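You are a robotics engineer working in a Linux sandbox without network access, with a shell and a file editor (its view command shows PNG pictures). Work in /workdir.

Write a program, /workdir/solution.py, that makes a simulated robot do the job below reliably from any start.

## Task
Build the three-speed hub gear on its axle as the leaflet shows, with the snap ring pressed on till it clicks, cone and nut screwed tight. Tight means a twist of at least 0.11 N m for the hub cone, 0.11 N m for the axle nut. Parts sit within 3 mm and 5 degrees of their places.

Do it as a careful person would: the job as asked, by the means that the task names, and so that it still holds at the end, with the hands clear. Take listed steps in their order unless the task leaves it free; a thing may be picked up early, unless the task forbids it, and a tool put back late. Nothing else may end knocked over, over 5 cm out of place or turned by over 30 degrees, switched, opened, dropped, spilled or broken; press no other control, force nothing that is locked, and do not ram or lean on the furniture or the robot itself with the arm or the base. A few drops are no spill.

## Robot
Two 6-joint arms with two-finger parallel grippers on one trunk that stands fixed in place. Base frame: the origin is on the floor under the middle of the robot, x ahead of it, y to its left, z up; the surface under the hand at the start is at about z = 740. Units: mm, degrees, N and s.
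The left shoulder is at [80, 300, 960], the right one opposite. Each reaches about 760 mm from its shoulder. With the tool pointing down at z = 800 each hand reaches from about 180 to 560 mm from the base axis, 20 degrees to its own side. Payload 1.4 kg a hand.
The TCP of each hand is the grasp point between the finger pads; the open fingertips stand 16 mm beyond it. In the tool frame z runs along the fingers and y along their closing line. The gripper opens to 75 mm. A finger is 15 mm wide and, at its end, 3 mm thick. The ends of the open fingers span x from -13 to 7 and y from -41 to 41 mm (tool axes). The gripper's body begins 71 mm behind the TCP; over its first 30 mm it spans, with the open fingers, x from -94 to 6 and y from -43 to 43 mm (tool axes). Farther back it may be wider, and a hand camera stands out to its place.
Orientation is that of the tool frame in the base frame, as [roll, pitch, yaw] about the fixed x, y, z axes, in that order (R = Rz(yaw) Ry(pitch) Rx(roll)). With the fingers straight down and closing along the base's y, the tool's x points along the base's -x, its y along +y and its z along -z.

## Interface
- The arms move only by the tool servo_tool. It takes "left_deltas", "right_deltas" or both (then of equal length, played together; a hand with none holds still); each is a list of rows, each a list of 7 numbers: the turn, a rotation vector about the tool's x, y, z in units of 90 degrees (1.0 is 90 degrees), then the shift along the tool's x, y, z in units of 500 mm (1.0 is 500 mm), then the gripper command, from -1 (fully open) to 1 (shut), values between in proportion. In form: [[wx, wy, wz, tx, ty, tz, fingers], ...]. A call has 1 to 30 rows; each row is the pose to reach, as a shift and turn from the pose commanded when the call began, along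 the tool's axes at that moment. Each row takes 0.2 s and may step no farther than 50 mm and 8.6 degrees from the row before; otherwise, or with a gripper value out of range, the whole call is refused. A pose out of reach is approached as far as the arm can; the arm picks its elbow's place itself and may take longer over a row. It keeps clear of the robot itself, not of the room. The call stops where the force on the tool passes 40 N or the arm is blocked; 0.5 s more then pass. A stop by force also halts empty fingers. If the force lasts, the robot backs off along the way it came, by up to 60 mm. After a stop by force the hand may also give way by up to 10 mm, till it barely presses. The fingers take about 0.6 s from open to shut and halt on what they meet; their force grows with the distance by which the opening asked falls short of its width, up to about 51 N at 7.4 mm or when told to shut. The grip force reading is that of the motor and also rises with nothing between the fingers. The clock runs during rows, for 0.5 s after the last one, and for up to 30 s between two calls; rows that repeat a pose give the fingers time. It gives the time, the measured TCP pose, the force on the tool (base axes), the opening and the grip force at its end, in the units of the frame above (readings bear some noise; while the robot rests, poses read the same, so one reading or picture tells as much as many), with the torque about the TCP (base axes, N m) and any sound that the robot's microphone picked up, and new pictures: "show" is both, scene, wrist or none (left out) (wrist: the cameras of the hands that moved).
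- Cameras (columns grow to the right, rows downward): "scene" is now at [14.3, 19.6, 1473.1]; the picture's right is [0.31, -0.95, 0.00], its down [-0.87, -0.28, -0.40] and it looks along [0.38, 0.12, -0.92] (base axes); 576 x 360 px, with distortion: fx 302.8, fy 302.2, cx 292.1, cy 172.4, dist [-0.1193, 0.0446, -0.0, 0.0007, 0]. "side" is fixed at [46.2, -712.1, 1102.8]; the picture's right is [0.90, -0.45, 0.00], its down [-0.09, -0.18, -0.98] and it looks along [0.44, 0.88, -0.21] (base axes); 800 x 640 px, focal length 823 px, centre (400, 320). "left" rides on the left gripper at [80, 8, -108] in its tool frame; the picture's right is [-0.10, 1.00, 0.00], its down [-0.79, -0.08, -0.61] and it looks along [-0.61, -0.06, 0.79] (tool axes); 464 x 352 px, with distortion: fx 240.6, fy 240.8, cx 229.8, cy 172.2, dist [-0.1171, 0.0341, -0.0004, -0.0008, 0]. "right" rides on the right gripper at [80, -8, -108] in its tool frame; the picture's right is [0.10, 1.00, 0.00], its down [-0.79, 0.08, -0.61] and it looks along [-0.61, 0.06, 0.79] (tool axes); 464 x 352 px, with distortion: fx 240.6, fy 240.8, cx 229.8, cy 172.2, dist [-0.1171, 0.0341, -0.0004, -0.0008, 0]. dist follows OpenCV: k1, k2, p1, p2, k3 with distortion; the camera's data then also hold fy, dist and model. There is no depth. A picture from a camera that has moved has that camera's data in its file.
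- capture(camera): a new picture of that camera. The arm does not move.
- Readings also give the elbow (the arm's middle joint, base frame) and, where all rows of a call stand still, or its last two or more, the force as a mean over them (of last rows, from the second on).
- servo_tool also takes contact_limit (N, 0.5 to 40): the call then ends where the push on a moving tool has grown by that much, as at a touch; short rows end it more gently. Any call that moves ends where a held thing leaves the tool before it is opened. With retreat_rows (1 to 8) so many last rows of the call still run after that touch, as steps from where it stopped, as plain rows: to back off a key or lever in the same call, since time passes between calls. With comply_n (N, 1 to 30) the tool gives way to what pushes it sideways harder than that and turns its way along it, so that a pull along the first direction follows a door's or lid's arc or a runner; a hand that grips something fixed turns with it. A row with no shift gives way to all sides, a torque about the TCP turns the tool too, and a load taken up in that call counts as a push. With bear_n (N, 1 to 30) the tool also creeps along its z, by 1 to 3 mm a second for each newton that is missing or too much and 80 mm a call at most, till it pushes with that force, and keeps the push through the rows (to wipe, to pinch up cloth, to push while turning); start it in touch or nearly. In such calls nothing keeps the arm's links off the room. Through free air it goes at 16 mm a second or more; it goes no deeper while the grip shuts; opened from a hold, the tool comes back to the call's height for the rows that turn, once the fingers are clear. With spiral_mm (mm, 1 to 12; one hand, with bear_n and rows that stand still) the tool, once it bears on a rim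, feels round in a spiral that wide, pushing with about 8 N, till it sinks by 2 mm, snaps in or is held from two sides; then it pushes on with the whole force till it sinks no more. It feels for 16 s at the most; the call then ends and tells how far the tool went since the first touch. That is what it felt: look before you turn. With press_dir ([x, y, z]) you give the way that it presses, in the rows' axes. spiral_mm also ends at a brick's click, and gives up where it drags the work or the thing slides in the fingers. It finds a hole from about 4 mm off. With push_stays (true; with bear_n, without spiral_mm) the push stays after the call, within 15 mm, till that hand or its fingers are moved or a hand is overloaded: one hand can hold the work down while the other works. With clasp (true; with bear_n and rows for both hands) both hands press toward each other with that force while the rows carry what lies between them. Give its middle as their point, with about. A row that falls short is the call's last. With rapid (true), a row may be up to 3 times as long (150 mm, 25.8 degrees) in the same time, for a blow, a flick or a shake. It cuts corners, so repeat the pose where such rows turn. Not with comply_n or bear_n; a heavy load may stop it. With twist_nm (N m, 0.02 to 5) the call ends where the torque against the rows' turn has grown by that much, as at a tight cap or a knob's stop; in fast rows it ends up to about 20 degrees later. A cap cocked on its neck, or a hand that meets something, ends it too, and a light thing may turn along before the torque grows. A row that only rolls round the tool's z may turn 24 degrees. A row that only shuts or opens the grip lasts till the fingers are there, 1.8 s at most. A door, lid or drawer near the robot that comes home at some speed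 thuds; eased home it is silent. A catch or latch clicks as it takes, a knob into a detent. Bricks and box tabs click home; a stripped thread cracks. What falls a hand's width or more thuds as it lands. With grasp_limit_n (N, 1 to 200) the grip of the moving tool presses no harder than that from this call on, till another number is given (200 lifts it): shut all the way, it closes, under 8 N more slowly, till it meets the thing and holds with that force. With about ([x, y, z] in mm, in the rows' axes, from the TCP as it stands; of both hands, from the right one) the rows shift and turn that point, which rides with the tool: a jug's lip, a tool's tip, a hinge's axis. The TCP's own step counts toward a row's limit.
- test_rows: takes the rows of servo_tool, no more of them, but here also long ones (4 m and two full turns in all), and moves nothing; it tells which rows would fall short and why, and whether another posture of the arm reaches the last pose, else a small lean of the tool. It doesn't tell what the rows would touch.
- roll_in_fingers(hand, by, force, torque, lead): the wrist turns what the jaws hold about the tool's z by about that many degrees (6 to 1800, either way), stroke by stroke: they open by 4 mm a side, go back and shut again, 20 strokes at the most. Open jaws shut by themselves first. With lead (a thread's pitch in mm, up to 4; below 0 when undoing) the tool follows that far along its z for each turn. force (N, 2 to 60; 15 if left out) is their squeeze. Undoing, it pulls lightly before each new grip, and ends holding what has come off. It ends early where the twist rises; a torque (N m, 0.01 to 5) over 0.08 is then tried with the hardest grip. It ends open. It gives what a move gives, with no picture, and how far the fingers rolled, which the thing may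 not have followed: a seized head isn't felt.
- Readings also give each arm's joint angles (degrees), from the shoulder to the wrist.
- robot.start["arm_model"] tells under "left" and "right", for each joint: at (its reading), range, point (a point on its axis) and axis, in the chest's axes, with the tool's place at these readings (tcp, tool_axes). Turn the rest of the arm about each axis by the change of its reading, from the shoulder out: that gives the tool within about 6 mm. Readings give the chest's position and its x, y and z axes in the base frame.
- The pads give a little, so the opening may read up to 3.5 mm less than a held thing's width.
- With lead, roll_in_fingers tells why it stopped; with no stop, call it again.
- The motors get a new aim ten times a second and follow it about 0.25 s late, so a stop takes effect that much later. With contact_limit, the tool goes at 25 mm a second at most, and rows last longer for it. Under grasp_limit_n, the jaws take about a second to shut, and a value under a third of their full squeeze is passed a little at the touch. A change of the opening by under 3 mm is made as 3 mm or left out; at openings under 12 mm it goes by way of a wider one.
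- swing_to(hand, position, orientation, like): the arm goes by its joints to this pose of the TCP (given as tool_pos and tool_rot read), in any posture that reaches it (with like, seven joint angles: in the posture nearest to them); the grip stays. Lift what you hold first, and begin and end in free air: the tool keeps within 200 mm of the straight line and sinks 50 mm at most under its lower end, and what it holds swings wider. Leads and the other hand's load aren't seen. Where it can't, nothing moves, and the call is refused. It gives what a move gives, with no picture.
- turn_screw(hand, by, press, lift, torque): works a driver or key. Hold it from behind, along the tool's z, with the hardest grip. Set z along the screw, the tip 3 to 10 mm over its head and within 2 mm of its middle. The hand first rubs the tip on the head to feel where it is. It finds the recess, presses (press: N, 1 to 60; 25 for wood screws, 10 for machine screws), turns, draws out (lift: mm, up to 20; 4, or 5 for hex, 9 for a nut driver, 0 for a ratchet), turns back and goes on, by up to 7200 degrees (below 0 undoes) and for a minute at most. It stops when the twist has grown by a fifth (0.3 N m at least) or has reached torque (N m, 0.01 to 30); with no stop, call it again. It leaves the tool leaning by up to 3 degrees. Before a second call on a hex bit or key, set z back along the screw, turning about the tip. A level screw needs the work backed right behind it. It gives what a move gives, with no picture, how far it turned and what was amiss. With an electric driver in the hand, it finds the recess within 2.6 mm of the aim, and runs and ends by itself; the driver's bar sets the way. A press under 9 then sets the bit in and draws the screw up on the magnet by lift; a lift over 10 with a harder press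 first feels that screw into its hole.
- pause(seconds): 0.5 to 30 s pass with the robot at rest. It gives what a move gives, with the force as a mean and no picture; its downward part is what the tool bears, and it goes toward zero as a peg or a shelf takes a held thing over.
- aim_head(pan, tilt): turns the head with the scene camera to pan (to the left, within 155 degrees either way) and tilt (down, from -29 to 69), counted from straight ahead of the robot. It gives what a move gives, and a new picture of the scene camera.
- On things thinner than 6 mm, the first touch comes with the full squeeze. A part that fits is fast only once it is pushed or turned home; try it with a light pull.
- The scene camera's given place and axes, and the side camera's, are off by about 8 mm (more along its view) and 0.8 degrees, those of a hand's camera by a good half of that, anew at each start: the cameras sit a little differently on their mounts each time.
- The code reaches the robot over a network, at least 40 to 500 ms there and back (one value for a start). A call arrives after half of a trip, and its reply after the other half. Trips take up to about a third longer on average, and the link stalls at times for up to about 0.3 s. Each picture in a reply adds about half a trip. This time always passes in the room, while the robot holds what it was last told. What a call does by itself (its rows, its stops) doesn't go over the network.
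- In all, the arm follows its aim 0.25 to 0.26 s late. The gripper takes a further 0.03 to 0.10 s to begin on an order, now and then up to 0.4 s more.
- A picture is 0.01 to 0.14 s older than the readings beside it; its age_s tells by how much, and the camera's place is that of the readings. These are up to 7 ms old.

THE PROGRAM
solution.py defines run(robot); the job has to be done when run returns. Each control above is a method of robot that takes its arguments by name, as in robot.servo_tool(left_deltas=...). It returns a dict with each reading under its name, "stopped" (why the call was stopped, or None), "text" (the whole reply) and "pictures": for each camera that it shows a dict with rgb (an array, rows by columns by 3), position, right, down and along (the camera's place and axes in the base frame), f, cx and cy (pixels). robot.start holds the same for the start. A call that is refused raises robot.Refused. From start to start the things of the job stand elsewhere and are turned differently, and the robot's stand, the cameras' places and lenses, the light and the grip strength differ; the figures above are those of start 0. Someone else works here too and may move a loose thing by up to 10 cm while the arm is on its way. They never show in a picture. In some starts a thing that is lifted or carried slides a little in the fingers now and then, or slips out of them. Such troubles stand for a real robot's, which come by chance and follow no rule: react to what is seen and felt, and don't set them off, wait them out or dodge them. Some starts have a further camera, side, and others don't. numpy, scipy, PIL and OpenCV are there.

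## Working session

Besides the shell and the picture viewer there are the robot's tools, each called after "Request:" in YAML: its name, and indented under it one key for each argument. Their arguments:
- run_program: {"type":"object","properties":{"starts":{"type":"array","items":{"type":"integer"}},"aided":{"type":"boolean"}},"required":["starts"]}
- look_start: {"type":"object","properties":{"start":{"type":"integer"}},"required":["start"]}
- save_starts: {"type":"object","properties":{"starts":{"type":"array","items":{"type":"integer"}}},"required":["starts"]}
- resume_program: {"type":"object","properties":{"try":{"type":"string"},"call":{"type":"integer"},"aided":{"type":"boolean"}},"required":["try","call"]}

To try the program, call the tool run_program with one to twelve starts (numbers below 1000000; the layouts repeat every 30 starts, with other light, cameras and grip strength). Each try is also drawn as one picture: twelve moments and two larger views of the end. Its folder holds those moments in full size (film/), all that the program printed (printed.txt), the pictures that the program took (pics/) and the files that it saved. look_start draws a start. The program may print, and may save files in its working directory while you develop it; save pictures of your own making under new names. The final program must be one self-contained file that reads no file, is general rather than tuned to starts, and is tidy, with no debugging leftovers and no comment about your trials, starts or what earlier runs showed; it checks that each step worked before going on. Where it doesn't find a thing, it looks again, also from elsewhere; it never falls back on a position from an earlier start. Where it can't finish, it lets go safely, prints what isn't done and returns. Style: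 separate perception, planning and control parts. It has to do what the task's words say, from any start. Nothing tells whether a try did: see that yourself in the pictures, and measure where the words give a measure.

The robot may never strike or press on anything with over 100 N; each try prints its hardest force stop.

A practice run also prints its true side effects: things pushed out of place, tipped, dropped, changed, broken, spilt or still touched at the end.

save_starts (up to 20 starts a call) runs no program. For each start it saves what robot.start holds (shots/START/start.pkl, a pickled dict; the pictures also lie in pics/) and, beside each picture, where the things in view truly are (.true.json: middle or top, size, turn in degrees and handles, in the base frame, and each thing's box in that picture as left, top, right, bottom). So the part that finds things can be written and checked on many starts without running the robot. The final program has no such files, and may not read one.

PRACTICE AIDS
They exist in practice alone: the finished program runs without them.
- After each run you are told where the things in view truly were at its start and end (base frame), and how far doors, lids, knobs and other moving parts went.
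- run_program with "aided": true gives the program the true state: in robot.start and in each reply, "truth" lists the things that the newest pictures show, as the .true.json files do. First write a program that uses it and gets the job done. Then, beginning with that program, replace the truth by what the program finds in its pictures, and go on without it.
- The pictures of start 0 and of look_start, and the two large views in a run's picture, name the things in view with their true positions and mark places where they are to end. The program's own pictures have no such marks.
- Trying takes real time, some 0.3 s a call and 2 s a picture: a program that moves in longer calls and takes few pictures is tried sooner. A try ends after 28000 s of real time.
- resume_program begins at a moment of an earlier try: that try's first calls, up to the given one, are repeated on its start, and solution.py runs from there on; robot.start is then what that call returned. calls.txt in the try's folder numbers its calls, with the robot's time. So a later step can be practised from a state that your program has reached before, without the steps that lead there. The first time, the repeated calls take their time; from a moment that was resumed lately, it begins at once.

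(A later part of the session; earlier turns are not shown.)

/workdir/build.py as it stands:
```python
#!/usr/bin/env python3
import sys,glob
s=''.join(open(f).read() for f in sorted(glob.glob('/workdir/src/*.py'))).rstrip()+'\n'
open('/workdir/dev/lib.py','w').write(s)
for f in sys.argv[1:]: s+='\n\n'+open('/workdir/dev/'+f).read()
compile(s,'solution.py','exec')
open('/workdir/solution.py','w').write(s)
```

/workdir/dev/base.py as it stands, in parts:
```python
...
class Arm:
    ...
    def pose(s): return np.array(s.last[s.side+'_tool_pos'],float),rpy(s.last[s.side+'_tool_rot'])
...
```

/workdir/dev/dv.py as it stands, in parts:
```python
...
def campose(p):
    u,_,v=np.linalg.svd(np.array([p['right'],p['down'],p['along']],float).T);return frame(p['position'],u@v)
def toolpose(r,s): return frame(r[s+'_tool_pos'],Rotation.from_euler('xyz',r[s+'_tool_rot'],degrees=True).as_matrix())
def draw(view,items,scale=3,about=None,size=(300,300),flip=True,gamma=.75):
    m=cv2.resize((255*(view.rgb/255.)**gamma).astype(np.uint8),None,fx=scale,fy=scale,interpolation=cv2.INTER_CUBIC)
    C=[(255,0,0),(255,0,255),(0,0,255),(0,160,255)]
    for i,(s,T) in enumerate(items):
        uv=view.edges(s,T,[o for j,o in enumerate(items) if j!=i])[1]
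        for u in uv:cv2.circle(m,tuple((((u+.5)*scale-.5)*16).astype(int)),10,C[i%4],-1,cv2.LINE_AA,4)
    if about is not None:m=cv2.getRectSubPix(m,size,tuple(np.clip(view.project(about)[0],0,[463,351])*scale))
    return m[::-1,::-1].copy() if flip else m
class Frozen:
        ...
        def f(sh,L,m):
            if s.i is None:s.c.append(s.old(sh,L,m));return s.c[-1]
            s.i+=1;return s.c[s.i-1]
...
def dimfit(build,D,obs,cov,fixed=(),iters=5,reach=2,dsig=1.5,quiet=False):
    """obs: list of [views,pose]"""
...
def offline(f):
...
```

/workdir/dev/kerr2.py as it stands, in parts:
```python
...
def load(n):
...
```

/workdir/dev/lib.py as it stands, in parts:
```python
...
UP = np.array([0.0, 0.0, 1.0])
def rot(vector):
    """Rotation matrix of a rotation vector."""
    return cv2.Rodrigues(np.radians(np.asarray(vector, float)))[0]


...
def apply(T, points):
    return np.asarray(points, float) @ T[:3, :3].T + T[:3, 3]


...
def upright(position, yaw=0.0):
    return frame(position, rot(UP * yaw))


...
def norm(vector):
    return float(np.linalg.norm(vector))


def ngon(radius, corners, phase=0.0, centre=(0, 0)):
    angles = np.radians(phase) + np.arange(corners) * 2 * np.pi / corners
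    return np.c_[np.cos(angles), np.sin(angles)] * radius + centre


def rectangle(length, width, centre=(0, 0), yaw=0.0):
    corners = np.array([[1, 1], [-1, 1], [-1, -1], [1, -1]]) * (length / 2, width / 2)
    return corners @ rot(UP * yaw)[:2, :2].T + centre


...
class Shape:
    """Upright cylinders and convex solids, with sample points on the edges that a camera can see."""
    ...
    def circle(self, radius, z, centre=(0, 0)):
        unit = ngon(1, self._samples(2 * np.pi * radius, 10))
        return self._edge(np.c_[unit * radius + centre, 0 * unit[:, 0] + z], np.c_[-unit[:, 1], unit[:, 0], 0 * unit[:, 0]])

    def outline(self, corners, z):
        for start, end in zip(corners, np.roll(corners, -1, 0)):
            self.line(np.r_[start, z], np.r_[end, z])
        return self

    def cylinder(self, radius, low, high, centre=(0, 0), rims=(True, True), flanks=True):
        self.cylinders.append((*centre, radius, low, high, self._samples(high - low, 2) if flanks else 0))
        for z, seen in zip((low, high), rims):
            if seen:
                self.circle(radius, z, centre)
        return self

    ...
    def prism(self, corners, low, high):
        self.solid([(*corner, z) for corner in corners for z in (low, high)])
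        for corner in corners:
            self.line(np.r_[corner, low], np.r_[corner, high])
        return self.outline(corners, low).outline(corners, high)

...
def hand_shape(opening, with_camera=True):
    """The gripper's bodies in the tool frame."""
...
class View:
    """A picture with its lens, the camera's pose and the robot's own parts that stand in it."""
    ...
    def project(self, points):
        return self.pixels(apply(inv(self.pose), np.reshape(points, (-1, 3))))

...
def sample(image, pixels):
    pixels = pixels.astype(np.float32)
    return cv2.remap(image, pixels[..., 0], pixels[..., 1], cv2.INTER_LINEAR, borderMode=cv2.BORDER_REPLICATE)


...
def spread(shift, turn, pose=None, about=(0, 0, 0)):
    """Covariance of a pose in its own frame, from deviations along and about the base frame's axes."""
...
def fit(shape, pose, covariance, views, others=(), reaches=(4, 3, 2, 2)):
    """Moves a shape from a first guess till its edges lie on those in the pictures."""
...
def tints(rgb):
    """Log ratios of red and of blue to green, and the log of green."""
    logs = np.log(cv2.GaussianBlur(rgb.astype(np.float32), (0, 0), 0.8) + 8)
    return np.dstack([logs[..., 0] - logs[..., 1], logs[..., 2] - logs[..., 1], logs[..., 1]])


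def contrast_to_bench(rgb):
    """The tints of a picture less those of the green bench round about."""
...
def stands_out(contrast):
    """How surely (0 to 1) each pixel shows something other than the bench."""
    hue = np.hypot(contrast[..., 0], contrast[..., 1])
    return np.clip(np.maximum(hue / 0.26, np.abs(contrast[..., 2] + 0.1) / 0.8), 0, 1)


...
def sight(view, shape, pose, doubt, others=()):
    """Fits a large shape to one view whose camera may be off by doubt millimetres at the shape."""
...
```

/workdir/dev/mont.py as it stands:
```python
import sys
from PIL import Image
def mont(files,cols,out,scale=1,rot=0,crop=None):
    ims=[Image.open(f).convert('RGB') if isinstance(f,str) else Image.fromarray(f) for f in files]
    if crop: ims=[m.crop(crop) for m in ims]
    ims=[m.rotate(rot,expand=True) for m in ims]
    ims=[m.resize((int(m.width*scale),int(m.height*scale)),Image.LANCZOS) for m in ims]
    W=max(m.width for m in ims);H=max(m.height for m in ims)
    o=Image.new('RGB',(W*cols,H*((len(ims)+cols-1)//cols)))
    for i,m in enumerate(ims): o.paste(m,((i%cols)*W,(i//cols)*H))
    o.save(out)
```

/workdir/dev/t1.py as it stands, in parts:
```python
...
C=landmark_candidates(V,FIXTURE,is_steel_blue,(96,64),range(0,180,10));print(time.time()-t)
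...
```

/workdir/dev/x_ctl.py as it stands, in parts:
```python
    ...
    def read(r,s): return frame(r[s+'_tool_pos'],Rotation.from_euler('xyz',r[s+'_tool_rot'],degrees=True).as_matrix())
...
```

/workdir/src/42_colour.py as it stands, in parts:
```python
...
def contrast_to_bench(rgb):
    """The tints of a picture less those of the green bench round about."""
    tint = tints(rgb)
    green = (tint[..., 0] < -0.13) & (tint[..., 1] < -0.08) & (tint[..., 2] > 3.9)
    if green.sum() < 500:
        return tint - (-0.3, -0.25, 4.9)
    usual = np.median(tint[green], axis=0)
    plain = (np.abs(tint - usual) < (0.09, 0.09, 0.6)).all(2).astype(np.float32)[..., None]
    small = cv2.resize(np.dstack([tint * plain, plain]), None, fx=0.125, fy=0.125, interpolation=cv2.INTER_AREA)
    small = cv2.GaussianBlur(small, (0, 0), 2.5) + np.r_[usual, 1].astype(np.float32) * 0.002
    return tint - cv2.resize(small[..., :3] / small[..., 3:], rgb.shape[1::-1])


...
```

```bash
cd /workdir/dev; python3 - <<'E'
from dv import *
import collections
S=collections.defaultdict(list);U=[]
for s in range(40):
    st=pickle.load(open(f'../shots/{s}/start.pkl','rb'))
    for c in('left','right'):
        rgb=st['pictures'][c]['rgb'];C=contrast_to_bench(rgb);t=tints(rgb);U.append(np.median((t-C).reshape(-1,3),axis=0))
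        for th in json.load(open(f'../shots/{s}/pics/000_{c}.true.json'))['things']:
            if 'box' in th:
                a,b,d,e=th['box']
                if e<135 and d-a>6 and b>0 and a>0 and d<463:
                    p=C[b:e,a:d].reshape(-1,3);p=p[stands_out(p)>.5]
                    if len(p)>10:S[th['name']].append(np.median(p,axis=0))
print(np.percentile(U,[0,10,50,90,100],axis=0))
for k,v in S.items():print(k,len(v),np.percentile(v,[0,50,100],axis=0).T.ravel())
E
sed -i 's/(contrast\[..., 1\] > 0.28) \& (contrast\[..., 1\] > contrast\[..., 0\] + 0.08) \& (contrast\[..., 2\] < -0.2)/(contrast[..., 1] > 0.13) \& (contrast[..., 1] > contrast[..., 0] + 0.03) \& (contrast[..., 2] < -0.15)/' ../src/47_finding.py; ../build.py; python3 t1.py
```

```text
[[-0.31 -0.25  4.75]
 [-0.25 -0.21  4.85]
 [-0.2  -0.18  4.95]
 [-0.16 -0.13  5.15]
 [-0.13 -0.09  5.37]]
planet cage 9 [ 0.41  0.44  0.71 -0.66 -0.64 -0.61 -0.3  -0.17 -0.07]
pinion pin 54 [ 0.38  0.41  0.45 -0.21 -0.18 -0.07 -0.44 -0.13  0.09]
planet pinion 26 [ 0.09  0.14  0.41  0.07  0.16  0.18 -0.9  -0.63 -0.43]
pawl 13 [-0.03  0.01  0.12  0.01  0.06  0.13 -0.9  -0.81 -0.42]
sliding clutch 9 [ 0.05  0.07  0.09  0.07  0.1   0.12 -1.03 -0.93 -0.79]
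ball ring 4 [ 0.15  0.17  0.18  0.16  0.16  0.17 -0.58 -0.54 -0.53]
cage plate 8 [ 0.41  0.43  0.44 -0.61 -0.6  -0.59 -0.27 -0.05  0.16]
sprocket 5 [ 0.36  0.39  0.4  -0.13 -0.12 -0.11 -0.44 -0.41 -0.38]
clutch spring 6 [-0.06 -0.05 -0.03  0.33  0.35  0.43 -0.74 -0.69 -0.61]
gear ring 3 [ 0.18  0.19  0.33  0.02  0.15  0.16 -0.35  0.05  0.07]
sprocket driver 3 [ 0.18  0.19  0.2   0.14  0.14  0.16 -0.02 -0.02  0.13]
hub ball race 3 [ 0.39  0.4   0.4  -0.28 -0.22 -0.21 -0.08  0.07  0.09]
left mount 0.7 [-5.39 -7.63  2.73 -0.3  -0.05  0.06]
right mount 0.71 [ 1.07 -3.87  2.13  0.07  0.17 -0.77]
1.6679365634918213
13 0.81 276 [ 452.37   76.64  728.16    0.07   -1.9  -179.76]
23 0.8 472 [457.58  84.2  734.15  -0.67   0.33 179.62]
22 0.75 464 [456.83  81.5  730.44  -0.31   0.96 179.91]
1 0.72 354 [439.92  68.79 731.47   4.89   1.07 178.06]
16 0.72 289 [ 457.83   85.24  738.61    0.14    0.6  -179.94]
3 0.71 274 [454.65  79.56 722.91   1.29  -2.11 177.91]
6 0.69 437 [441.5   77.44 732.69   4.18   0.8  178.33]
2 0.67 323 [444.25  77.44 726.07   5.27  -0.79 178.36]
4 0.67 307 [457.38  83.68 726.56   2.76  -1.47 177.83]
12 0.64 249 [ 428.45 -584.51  759.26    0.97   -1.24 -179.39]
5 0.63 466 [447.79  82.55 727.22   4.79  -0.49 178.14]
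13 0.62 277 [ 439.35 -570.73  765.91    1.73   -0.98 -179.4 ]
19 0.53 368 [ 438.86 -585.29  760.54    0.99    4.72 -178.54]
11 0.48 180 [ 416.58 -524.14  744.39    3.02    7.16  177.34]
5 0.55 124 [ 428.39 -558.8   737.51    2.51   -5.26 -166.8 ]
4 0.41 183 [709.51 -87.03 744.79   2.53   1.31 -92.56]
2 0.43 131 [ 414.18 -557.28  738.44   -3.61   -5.53 -173.76]
20 0.36 349 [ 450.3  -583.56  752.6     0.15    6.01  178.85]
10 0.26 344 [462.91  73.92 720.34  -2.7    1.99 148.18]
30 1 0.72 354 [11.65 15.62 -8.69  0.65 -3.21 -2.05]
30 2 0.68 322 [-3.85  4.66  0.67  0.68 -0.48  0.28]
30 3 0.71 275 [-1.9   2.08 -2.86  0.94  1.1  -0.44]
30 4 0.67 308 [-0.04 -2.   -0.17  0.73  0.26 -0.22]
30 5 0.63 466 [-0.66  0.82 -0.03  0.22 -0.53 -0.05]
30 6 0.69 437 [-2.35 -0.12 -0.97 -0.41 -0.16  0.13]
30 10 0.64 288 [ 1.47  1.42  0.39  0.16 -0.34 -0.02]
30 11 0.69 97 [4.18 0.61 2.83 0.17 0.41 1.09]
30 14 0.9 95 [ 3.42 -4.04  9.07 -1.98 -1.31  0.48]
30 15 0.78 100 [-2.02 -3.09 -7.85  1.24 -0.42 -0.71]
30 16 0.73 289 [-0.04  0.54  2.35 -0.96 -0.99 -0.94]
30 17 0.79 170 [-2.16 -4.14 -2.56 -0.18 -0.39 -0.77]
30 22 0.75 464 [ 2.06 -4.64 -0.61 -0.3  -0.91 -0.45]
30 23 0.8 472 [-0.18 -2.02 -0.77 -0.74 -0.29 -0.71]
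2.6697463989257812 [457.99  73.51 740.     0.     0.   178.91]
[-1.08 -1.05 -0.54 -0.59 -0.93 -2.03  0.    0.09  0.08  0.25  0.4   0.4   0.03 -0.07 -0.03  0.01 -0.    0.03  0.65  0.53  0.34  0.05 -0.12 -0.08]
[-1.75 -1.02  0.56  0.99 -1.4  -0.02  0.    0.1   0.1   0.24  0.39  0.4  -0.17 -0.08 -0.04 -0.05 -0.03 -0.06  1.15  1.77 -0.42  0.29 -0.39 -0.09]
[ 0.92 -0.   -0.46  0.13 -0.09 -0.58]
[-0.17  1.23 -1.52 -0.48 -0.73  0.29]
[ 0.9   0.27  0.2  -0.1  -0.84  0.43]
[-3.3   1.12 -2.27  0.65  1.12 -0.1 ]
[-2.27 -0.29 -1.46  0.82  0.3  -0.06]
[-0.2  -0.04 -1.13  0.23 -0.53  0.21]
[-0.48  0.11 -0.79 -0.22 -0.18  0.37]
[ 0.02  0.6  -0.48  0.08 -0.29  0.36]
[2.78 0.88 2.39 0.13 0.31 1.48]
[ 4.62  3.82  7.59 -1.69 -1.66  0.38]
[-0.05 -0.35 -1.24  1.08  0.12 -0.56]
[ 0.23  1.25  1.72 -0.89 -0.85 -0.47]
[-1.3  -1.26 -1.8  -0.38  0.03 -0.45]
[ 0.24 -1.03 -0.79 -0.31 -0.22 -0.35]
[-0.15 -0.9  -0.24 -0.52 -0.28 -0.64]
```

View /workdir/pics/a.png

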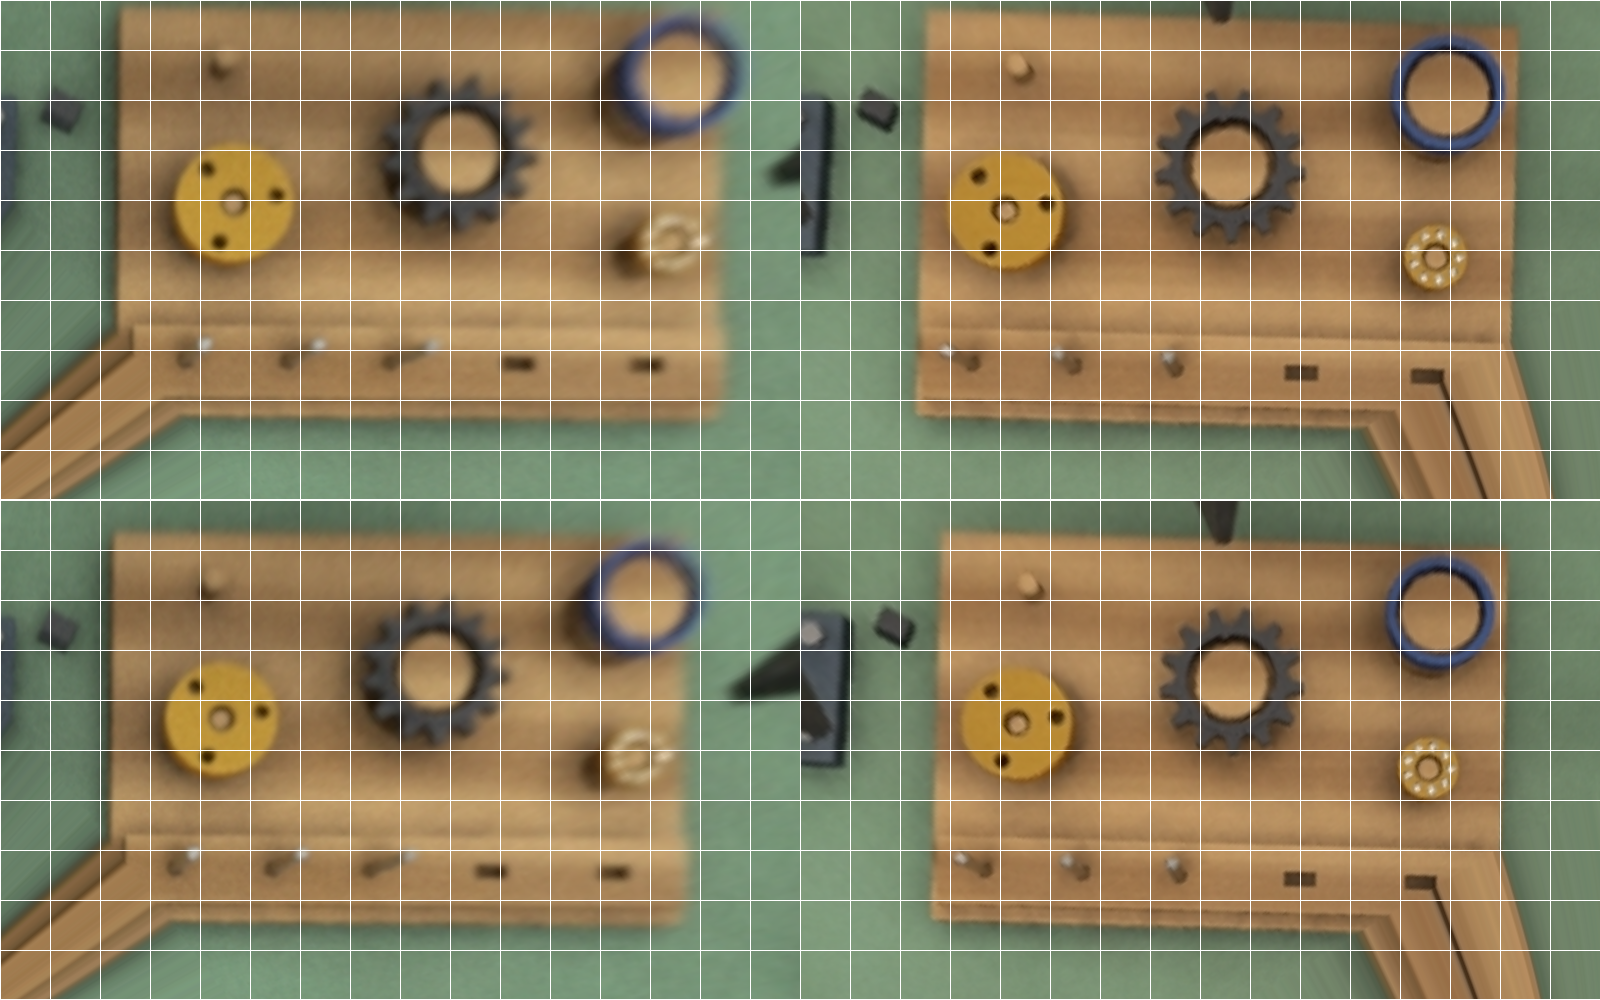

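```bash
cd /workdir; sed -i 's/green = (tint\[..., 0\] < -0.13) \& (tint\[..., 1\] < -0.08) \& (tint\[..., 2\] > 3.9)/green = (tint[..., :2].max(2) < -0.02) \& (tint[..., :2].sum(2) < -0.17) \& (tint[..., 2] > 4.3)/; s/return tint - (-0.3, -0.25, 4.9)/return tint - np.float32([-0.2, -0.17, 4.95])/' src/42_colour.py; ./build.py; cd dev; cat > tray.py <<'E'
from dv import *
D=dict(a=160,b=236,h=10,rx=-56,rw=28,rl=232,ry=0,rh=20,px=-55,py=86,pd=40,pr=2.5,pt=38,s1=-38,s2=-86,sw=6,sl=13,
 ax=1.5,ay=71,aR=22,az=25,ab=5.3,ap=16,ah=2.9,aw=-50,bx=21.6,by=-13.7,bz=25,bb=17.5,br=23.5,bR=28.7,w0=2.9,w1=1.5,bw=-80,cx=50,cy=-94,cR=22,cz=24,cb=17.5,dx=-11,dy=-94,dR=12,dz=24,db=5.4,z0=20)
def teeth(g):
    return np.array([rot(UP*(360/14*k+g.bw))[:2,:2]@p for k in range(14) for p in((g.br,-g.w0),(g.bR,-g.w1),(g.bR,g.w1),(g.br,g.w0))])
def tray(g):
    s=Shape(2).prism(rectangle(g.a,g.b),0,g.h).prism(rectangle(g.rw,g.rl,(g.rx,g.ry)),g.h,g.rh)
    for k in range(3):s.cylinder(g.pr,g.rh,g.pt-1,(g.px,g.py-k*g.pd),(0,0))
    for y in(g.s1,g.s2):s.outline(rectangle(g.sw,g.sl,(g.px,y)),g.rh)
    s.cylinder(g.aR,g.z0,g.az,(g.ax,g.ay)).circle(g.ab,g.az,(g.ax,g.ay))
    for c in ngon(g.ap,3,g.aw,(g.ax,g.ay)):s.circle(g.ah,g.az,c)
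    s.outline(teeth(g)+(g.bx,g.by),g.bz).circle(g.bb,g.bz,(g.bx,g.by))
    s.cylinder(g.cR,g.z0,g.cz,(g.cx,g.cy)).circle(g.cb,g.cz,(g.cx,g.cy)).cylinder(g.dR,g.z0,g.dz,(g.dx,g.dy)).circle(g.db,g.dz,(g.dx,g.dy))
    return s
if __name__=='__main__':
    V=offline('../runs/013_start0/log.pkl')[2]()
    for n in(22,10,3):
        s,L=pickle.load(open(f'../runs/008_start{n}/log.pkl','rb'))
        for l in L:
            if l['tag']=='tray':V.append(View(l['r']['pictures'][l['side']],campose(l['r']['pictures'][l['side']]),[(hand_shape(75,False),toolpose(l['r'],l['side']))]));V[-1].n=n
    sh=tray(type('d',(),D));obs=[]
    P={0:(436,-120,2)}
    for n in(22,10,3):
        T={t['name']:t for t in json.load(open(f'../shots/{n}/pics/000_scene.true.json'))['things']}['cage plate'];y=T['yaw']+50
        P[n]=(*(T['centre'][:2]-rot(UP*y)[:2,:2]@(1.5,71)),y)
    for v in V:
        x,y,w=P[getattr(v,'n',0)];f=sight(v,sh,upright((x,y,740),w),30)
        if f.samples>300 and f.score>.2:obs.append([[v],f.pose])
    print(len(obs))
    for reach in(5,4,3):D,obs,sh=dimfit(tray,D,obs,spread(5,2),('pd','z0'),3,reach,quiet=True)
    obs=[o for o in obs if fit(sh,o[1],spread(1,.3),o[0]).score>.45];print(len(obs))
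    D,obs,sh=dimfit(tray,D,obs,spread(5,2),('pd','z0'),4,2)
    pickle.dump((D,obs),open('tray.pkl','wb'))
    mont([draw(o[0][0],[(sh,o[1])],2)[-420:] for o in obs[-9::3]+obs[2:3]],2,'../pics/a.png')
E
rm ../pics/a.png; python3 tray.py
```

```text
left mount 0.7 [-5.39 -7.63  2.73 -0.3  -0.05  0.06]
right mount 0.71 [ 1.07 -3.87  2.13  0.07  0.17 -0.77]
41
26
rms 0.31 score 0.64 dict(a=164.47,b=235.59,h=8.84,rx=-62.11,rw=28.03,rl=230.86,ry=1.86,rh=14.62,px=-62.20,py=92.50,pd=40.00,pr=2.56,pt=38.00,s1=-34.19,s2=-83.78,sw=6.00,sl=13.04,ax=-4.60,ay=77.69,aR=22.06,az=24.32,ab=3.22,ap=17.21,ah=5.48,aw=-52.22,bx=16.58,by=-9.26,bz=23.86,bb=16.84,br=24.05,bR=30.16,w0=3.60,w1=1.68,bw=-77.81,cx=45.63,cy=-91.76,cR=21.81,cz=24.18,cb=17.98,dx=-16.37,dy=-89.81,dR=11.44,dz=21.30,db=4.98,z0=20.00)
```

View /workdir/pics/a.png

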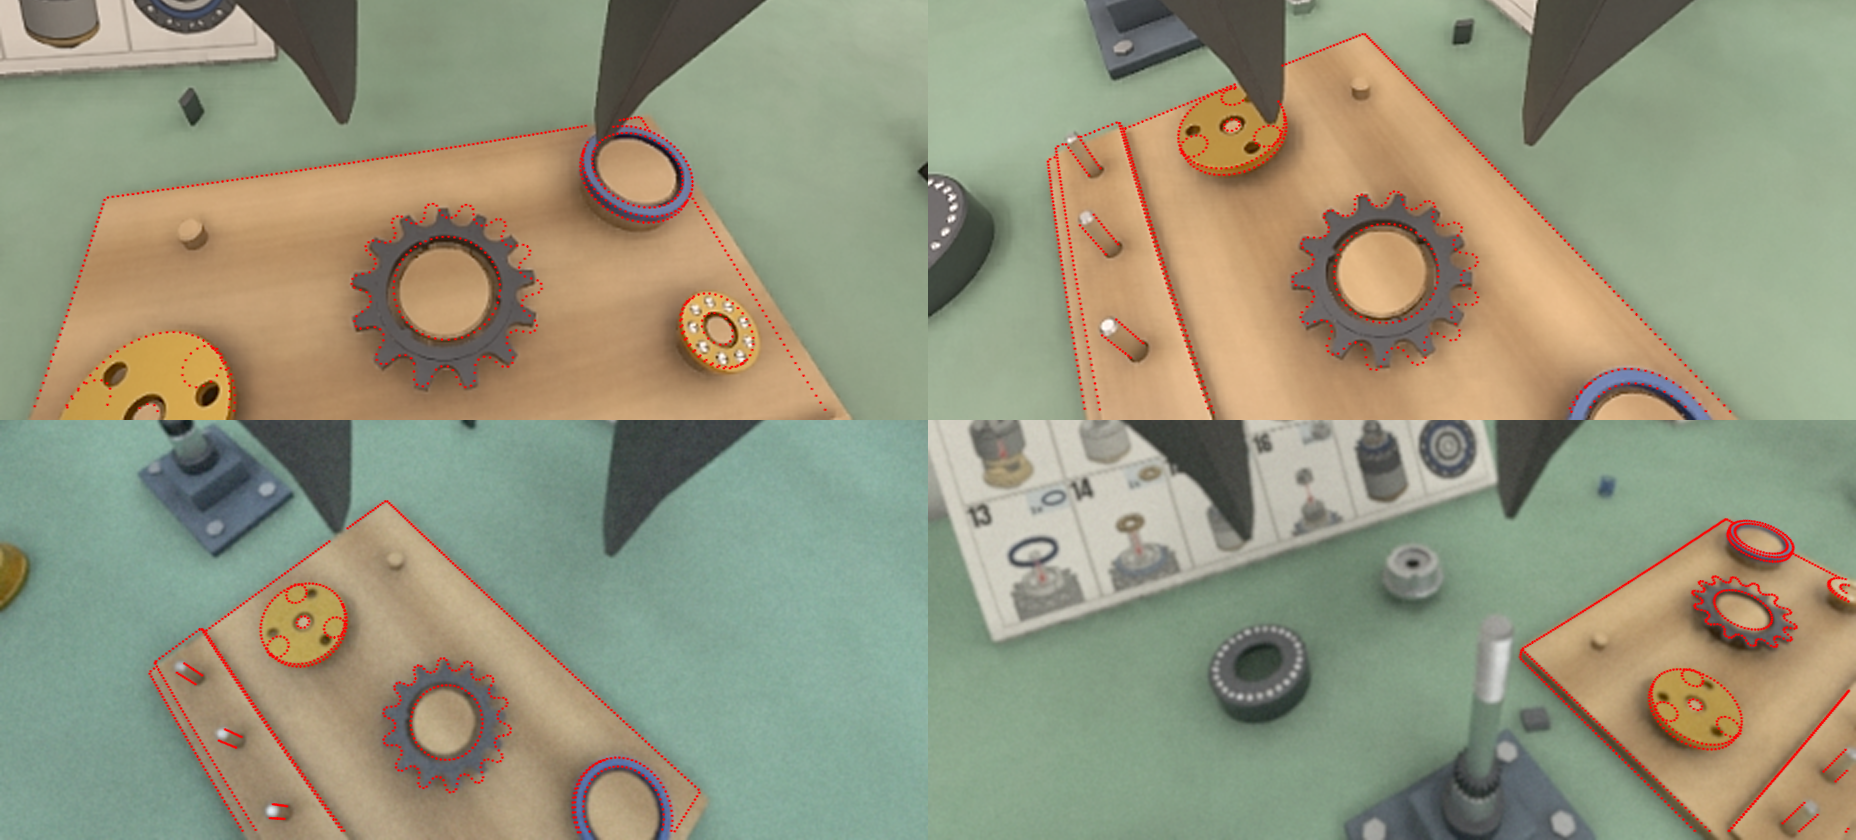

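```bash
cd /workdir/dev; python3 - <<'E'
s=open('tray.py').read()
a=s.index('D=dict(');b=s.index('def teeth')
s=s[:a]+'''D=dict(a=164.4,b=243,h=10,rx=-62,rw=28,rl=235,ry=2,rh=16,px=-62.2,py=96,pd=40,pr=2.5,pt=38,s1=-30.5,s2=-80,sw=6,sl=13,ax=-4.6,ay=81.3,aR=22,az=25,ab=5.3,ap=16,ah=2.9,aw=40,bx=16.6,by=-5,bz=25,bb=17.8,br=24,bR=29,w0=3,w1=1.6,bw=-80,cx=45.6,cy=-88,cR=21.8,cz=24.2,cb=18,dx=-16.4,dy=-86,dR=12,dz=24,db=5.3,z0=20)
N=int(sys.argv[1]) if len(sys.argv)>1 else 14
'''+s[b:].replace('360/14','360/N').replace('range(14)','range(N)').replace('@(1.5,71)','@(-4.6,81.3)').replace('(436,-120,2)','(446,-131,2)').replace("for reach in(5,4,3):","for reach in(3,3):").replace("obs[-9::3]+obs[2:3]],2","obs[-14::3]+obs[2:3]][:4],2")
open('tray.py','w').write(s)
E
python3 tray.py 15 | tail -2; python3 tray.py 14 | tail -2
```

```text
37
rms 0.27 score 0.73 dict(a=163.78,b=240.08,h=8.79,rx=-61.99,rw=27.74,rl=230.31,ry=0.09,rh=14.54,px=-61.98,py=95.04,pd=40.00,pr=2.53,pt=38.01,s1=-33.13,s2=-83.05,sw=5.95,sl=8.85,ax=-4.93,ay=80.11,aR=21.98,az=24.44,ab=5.35,ap=16.08,ah=2.81,aw=39.97,bx=15.16,by=-5.08,bz=24.40,bb=17.96,br=22.84,bR=28.70,w0=3.39,w1=1.53,bw=-80.57,cx=45.10,cy=-88.32,cR=21.73,cz=24.09,cb=17.97,dx=-17.55,dy=-85.54,dR=11.73,dz=22.93,db=5.80,z0=20.00)
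37
rms 0.27 score 0.72 dict(a=164.05,b=240.47,h=8.74,rx=-62.08,rw=27.79,rl=230.72,ry=0.07,rh=14.51,px=-62.07,py=94.97,pd=40.00,pr=2.53,pt=38.01,s1=-31.53,s2=-80.07,sw=5.97,sl=13.32,ax=-4.94,ay=80.20,aR=22.03,az=24.42,ab=5.38,ap=16.11,ah=2.81,aw=39.97,bx=15.22,by=-5.19,bz=24.22,bb=18.02,br=22.82,bR=28.91,w0=3.59,w1=1.52,bw=-79.52,cx=45.16,cy=-88.49,cR=21.74,cz=24.07,cb=17.96,dx=-17.33,dy=-85.84,dR=11.61,dz=22.78,db=5.71,z0=20.00)
```

View /workdir/pics/a.png

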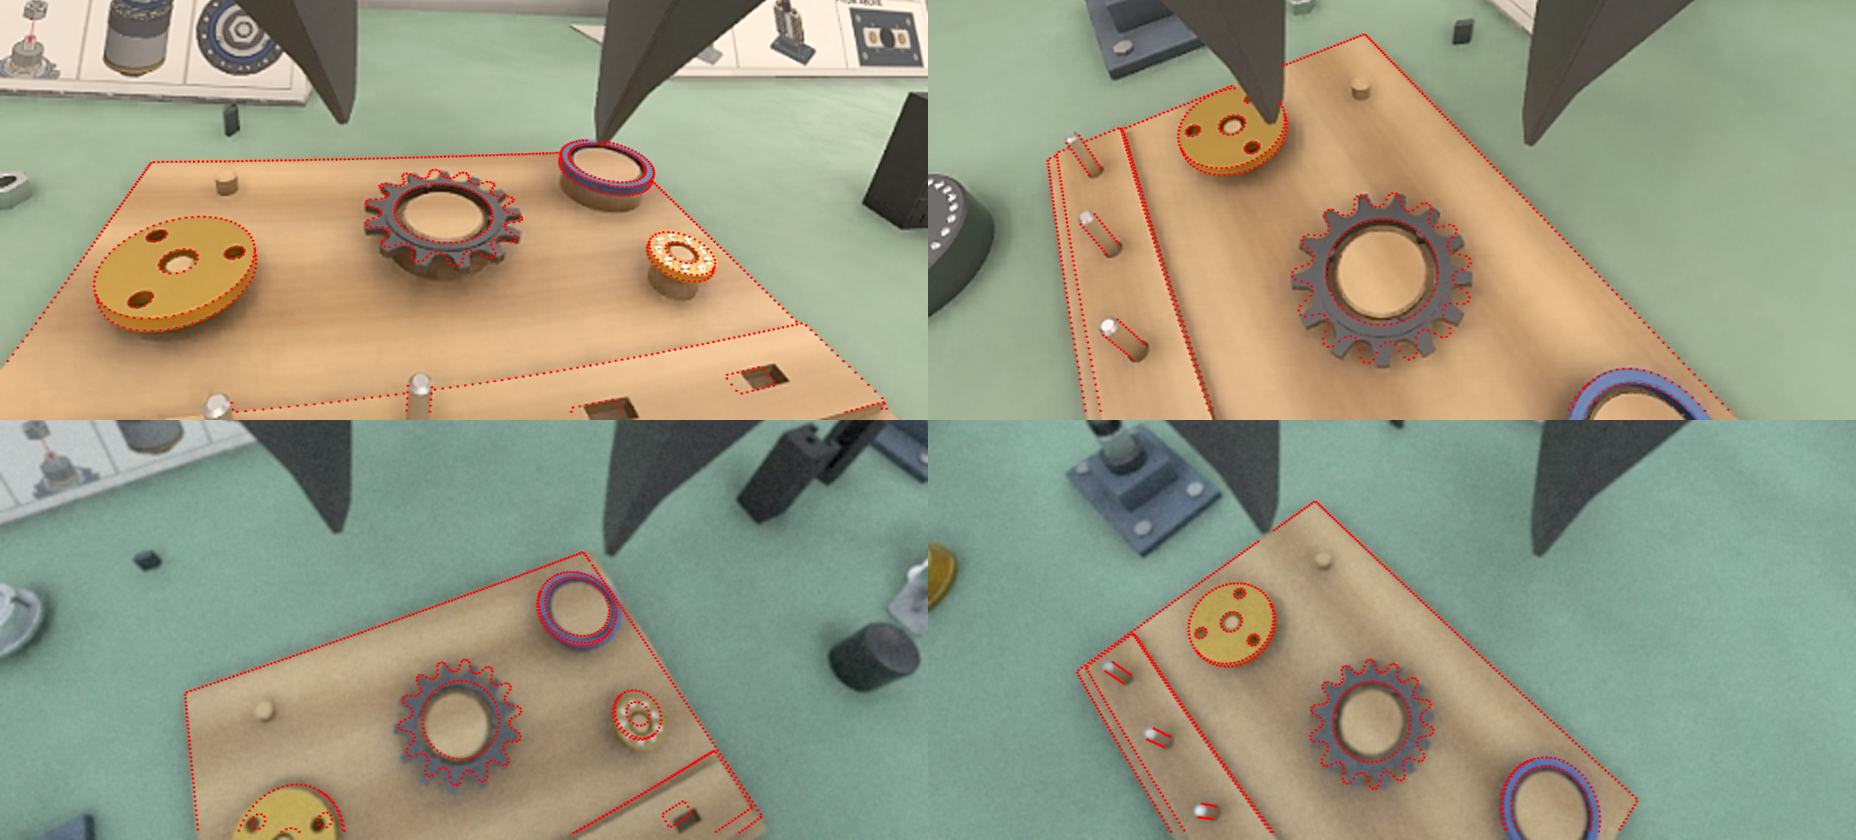

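```bash
cd /workdir/dev; python3 - <<'E'
from dv import *
D,obs=pickle.load(open('tray.pkl','rb'));ims=[]
A,R=np.meshgrid(np.arange(0,360,.25),np.arange(31,13,-.125))
O=sorted(obs,key=lambda o:norm(apply(o[1],[15,-5,24])-o[0][0].pose[:3,3])/max(.1,-o[0][0].pose[2,2]))
for (v,),T in O[:4]:
    P=apply(T,np.c_[(15.2+R*np.cos(np.radians(A))).ravel(),(-5.1+R*np.sin(np.radians(A))).ravel(),0*A.ravel()+24.4]);m=sample(v.rgb,v.project(P).reshape(*A.shape,2)).copy()
    m[:8,::40]=(255,0,0);m[8::40,:20]=(255,0,0);ims.append(m)
mont(ims,1,'../pics/a.png')
E
```

```text
(no output)
```

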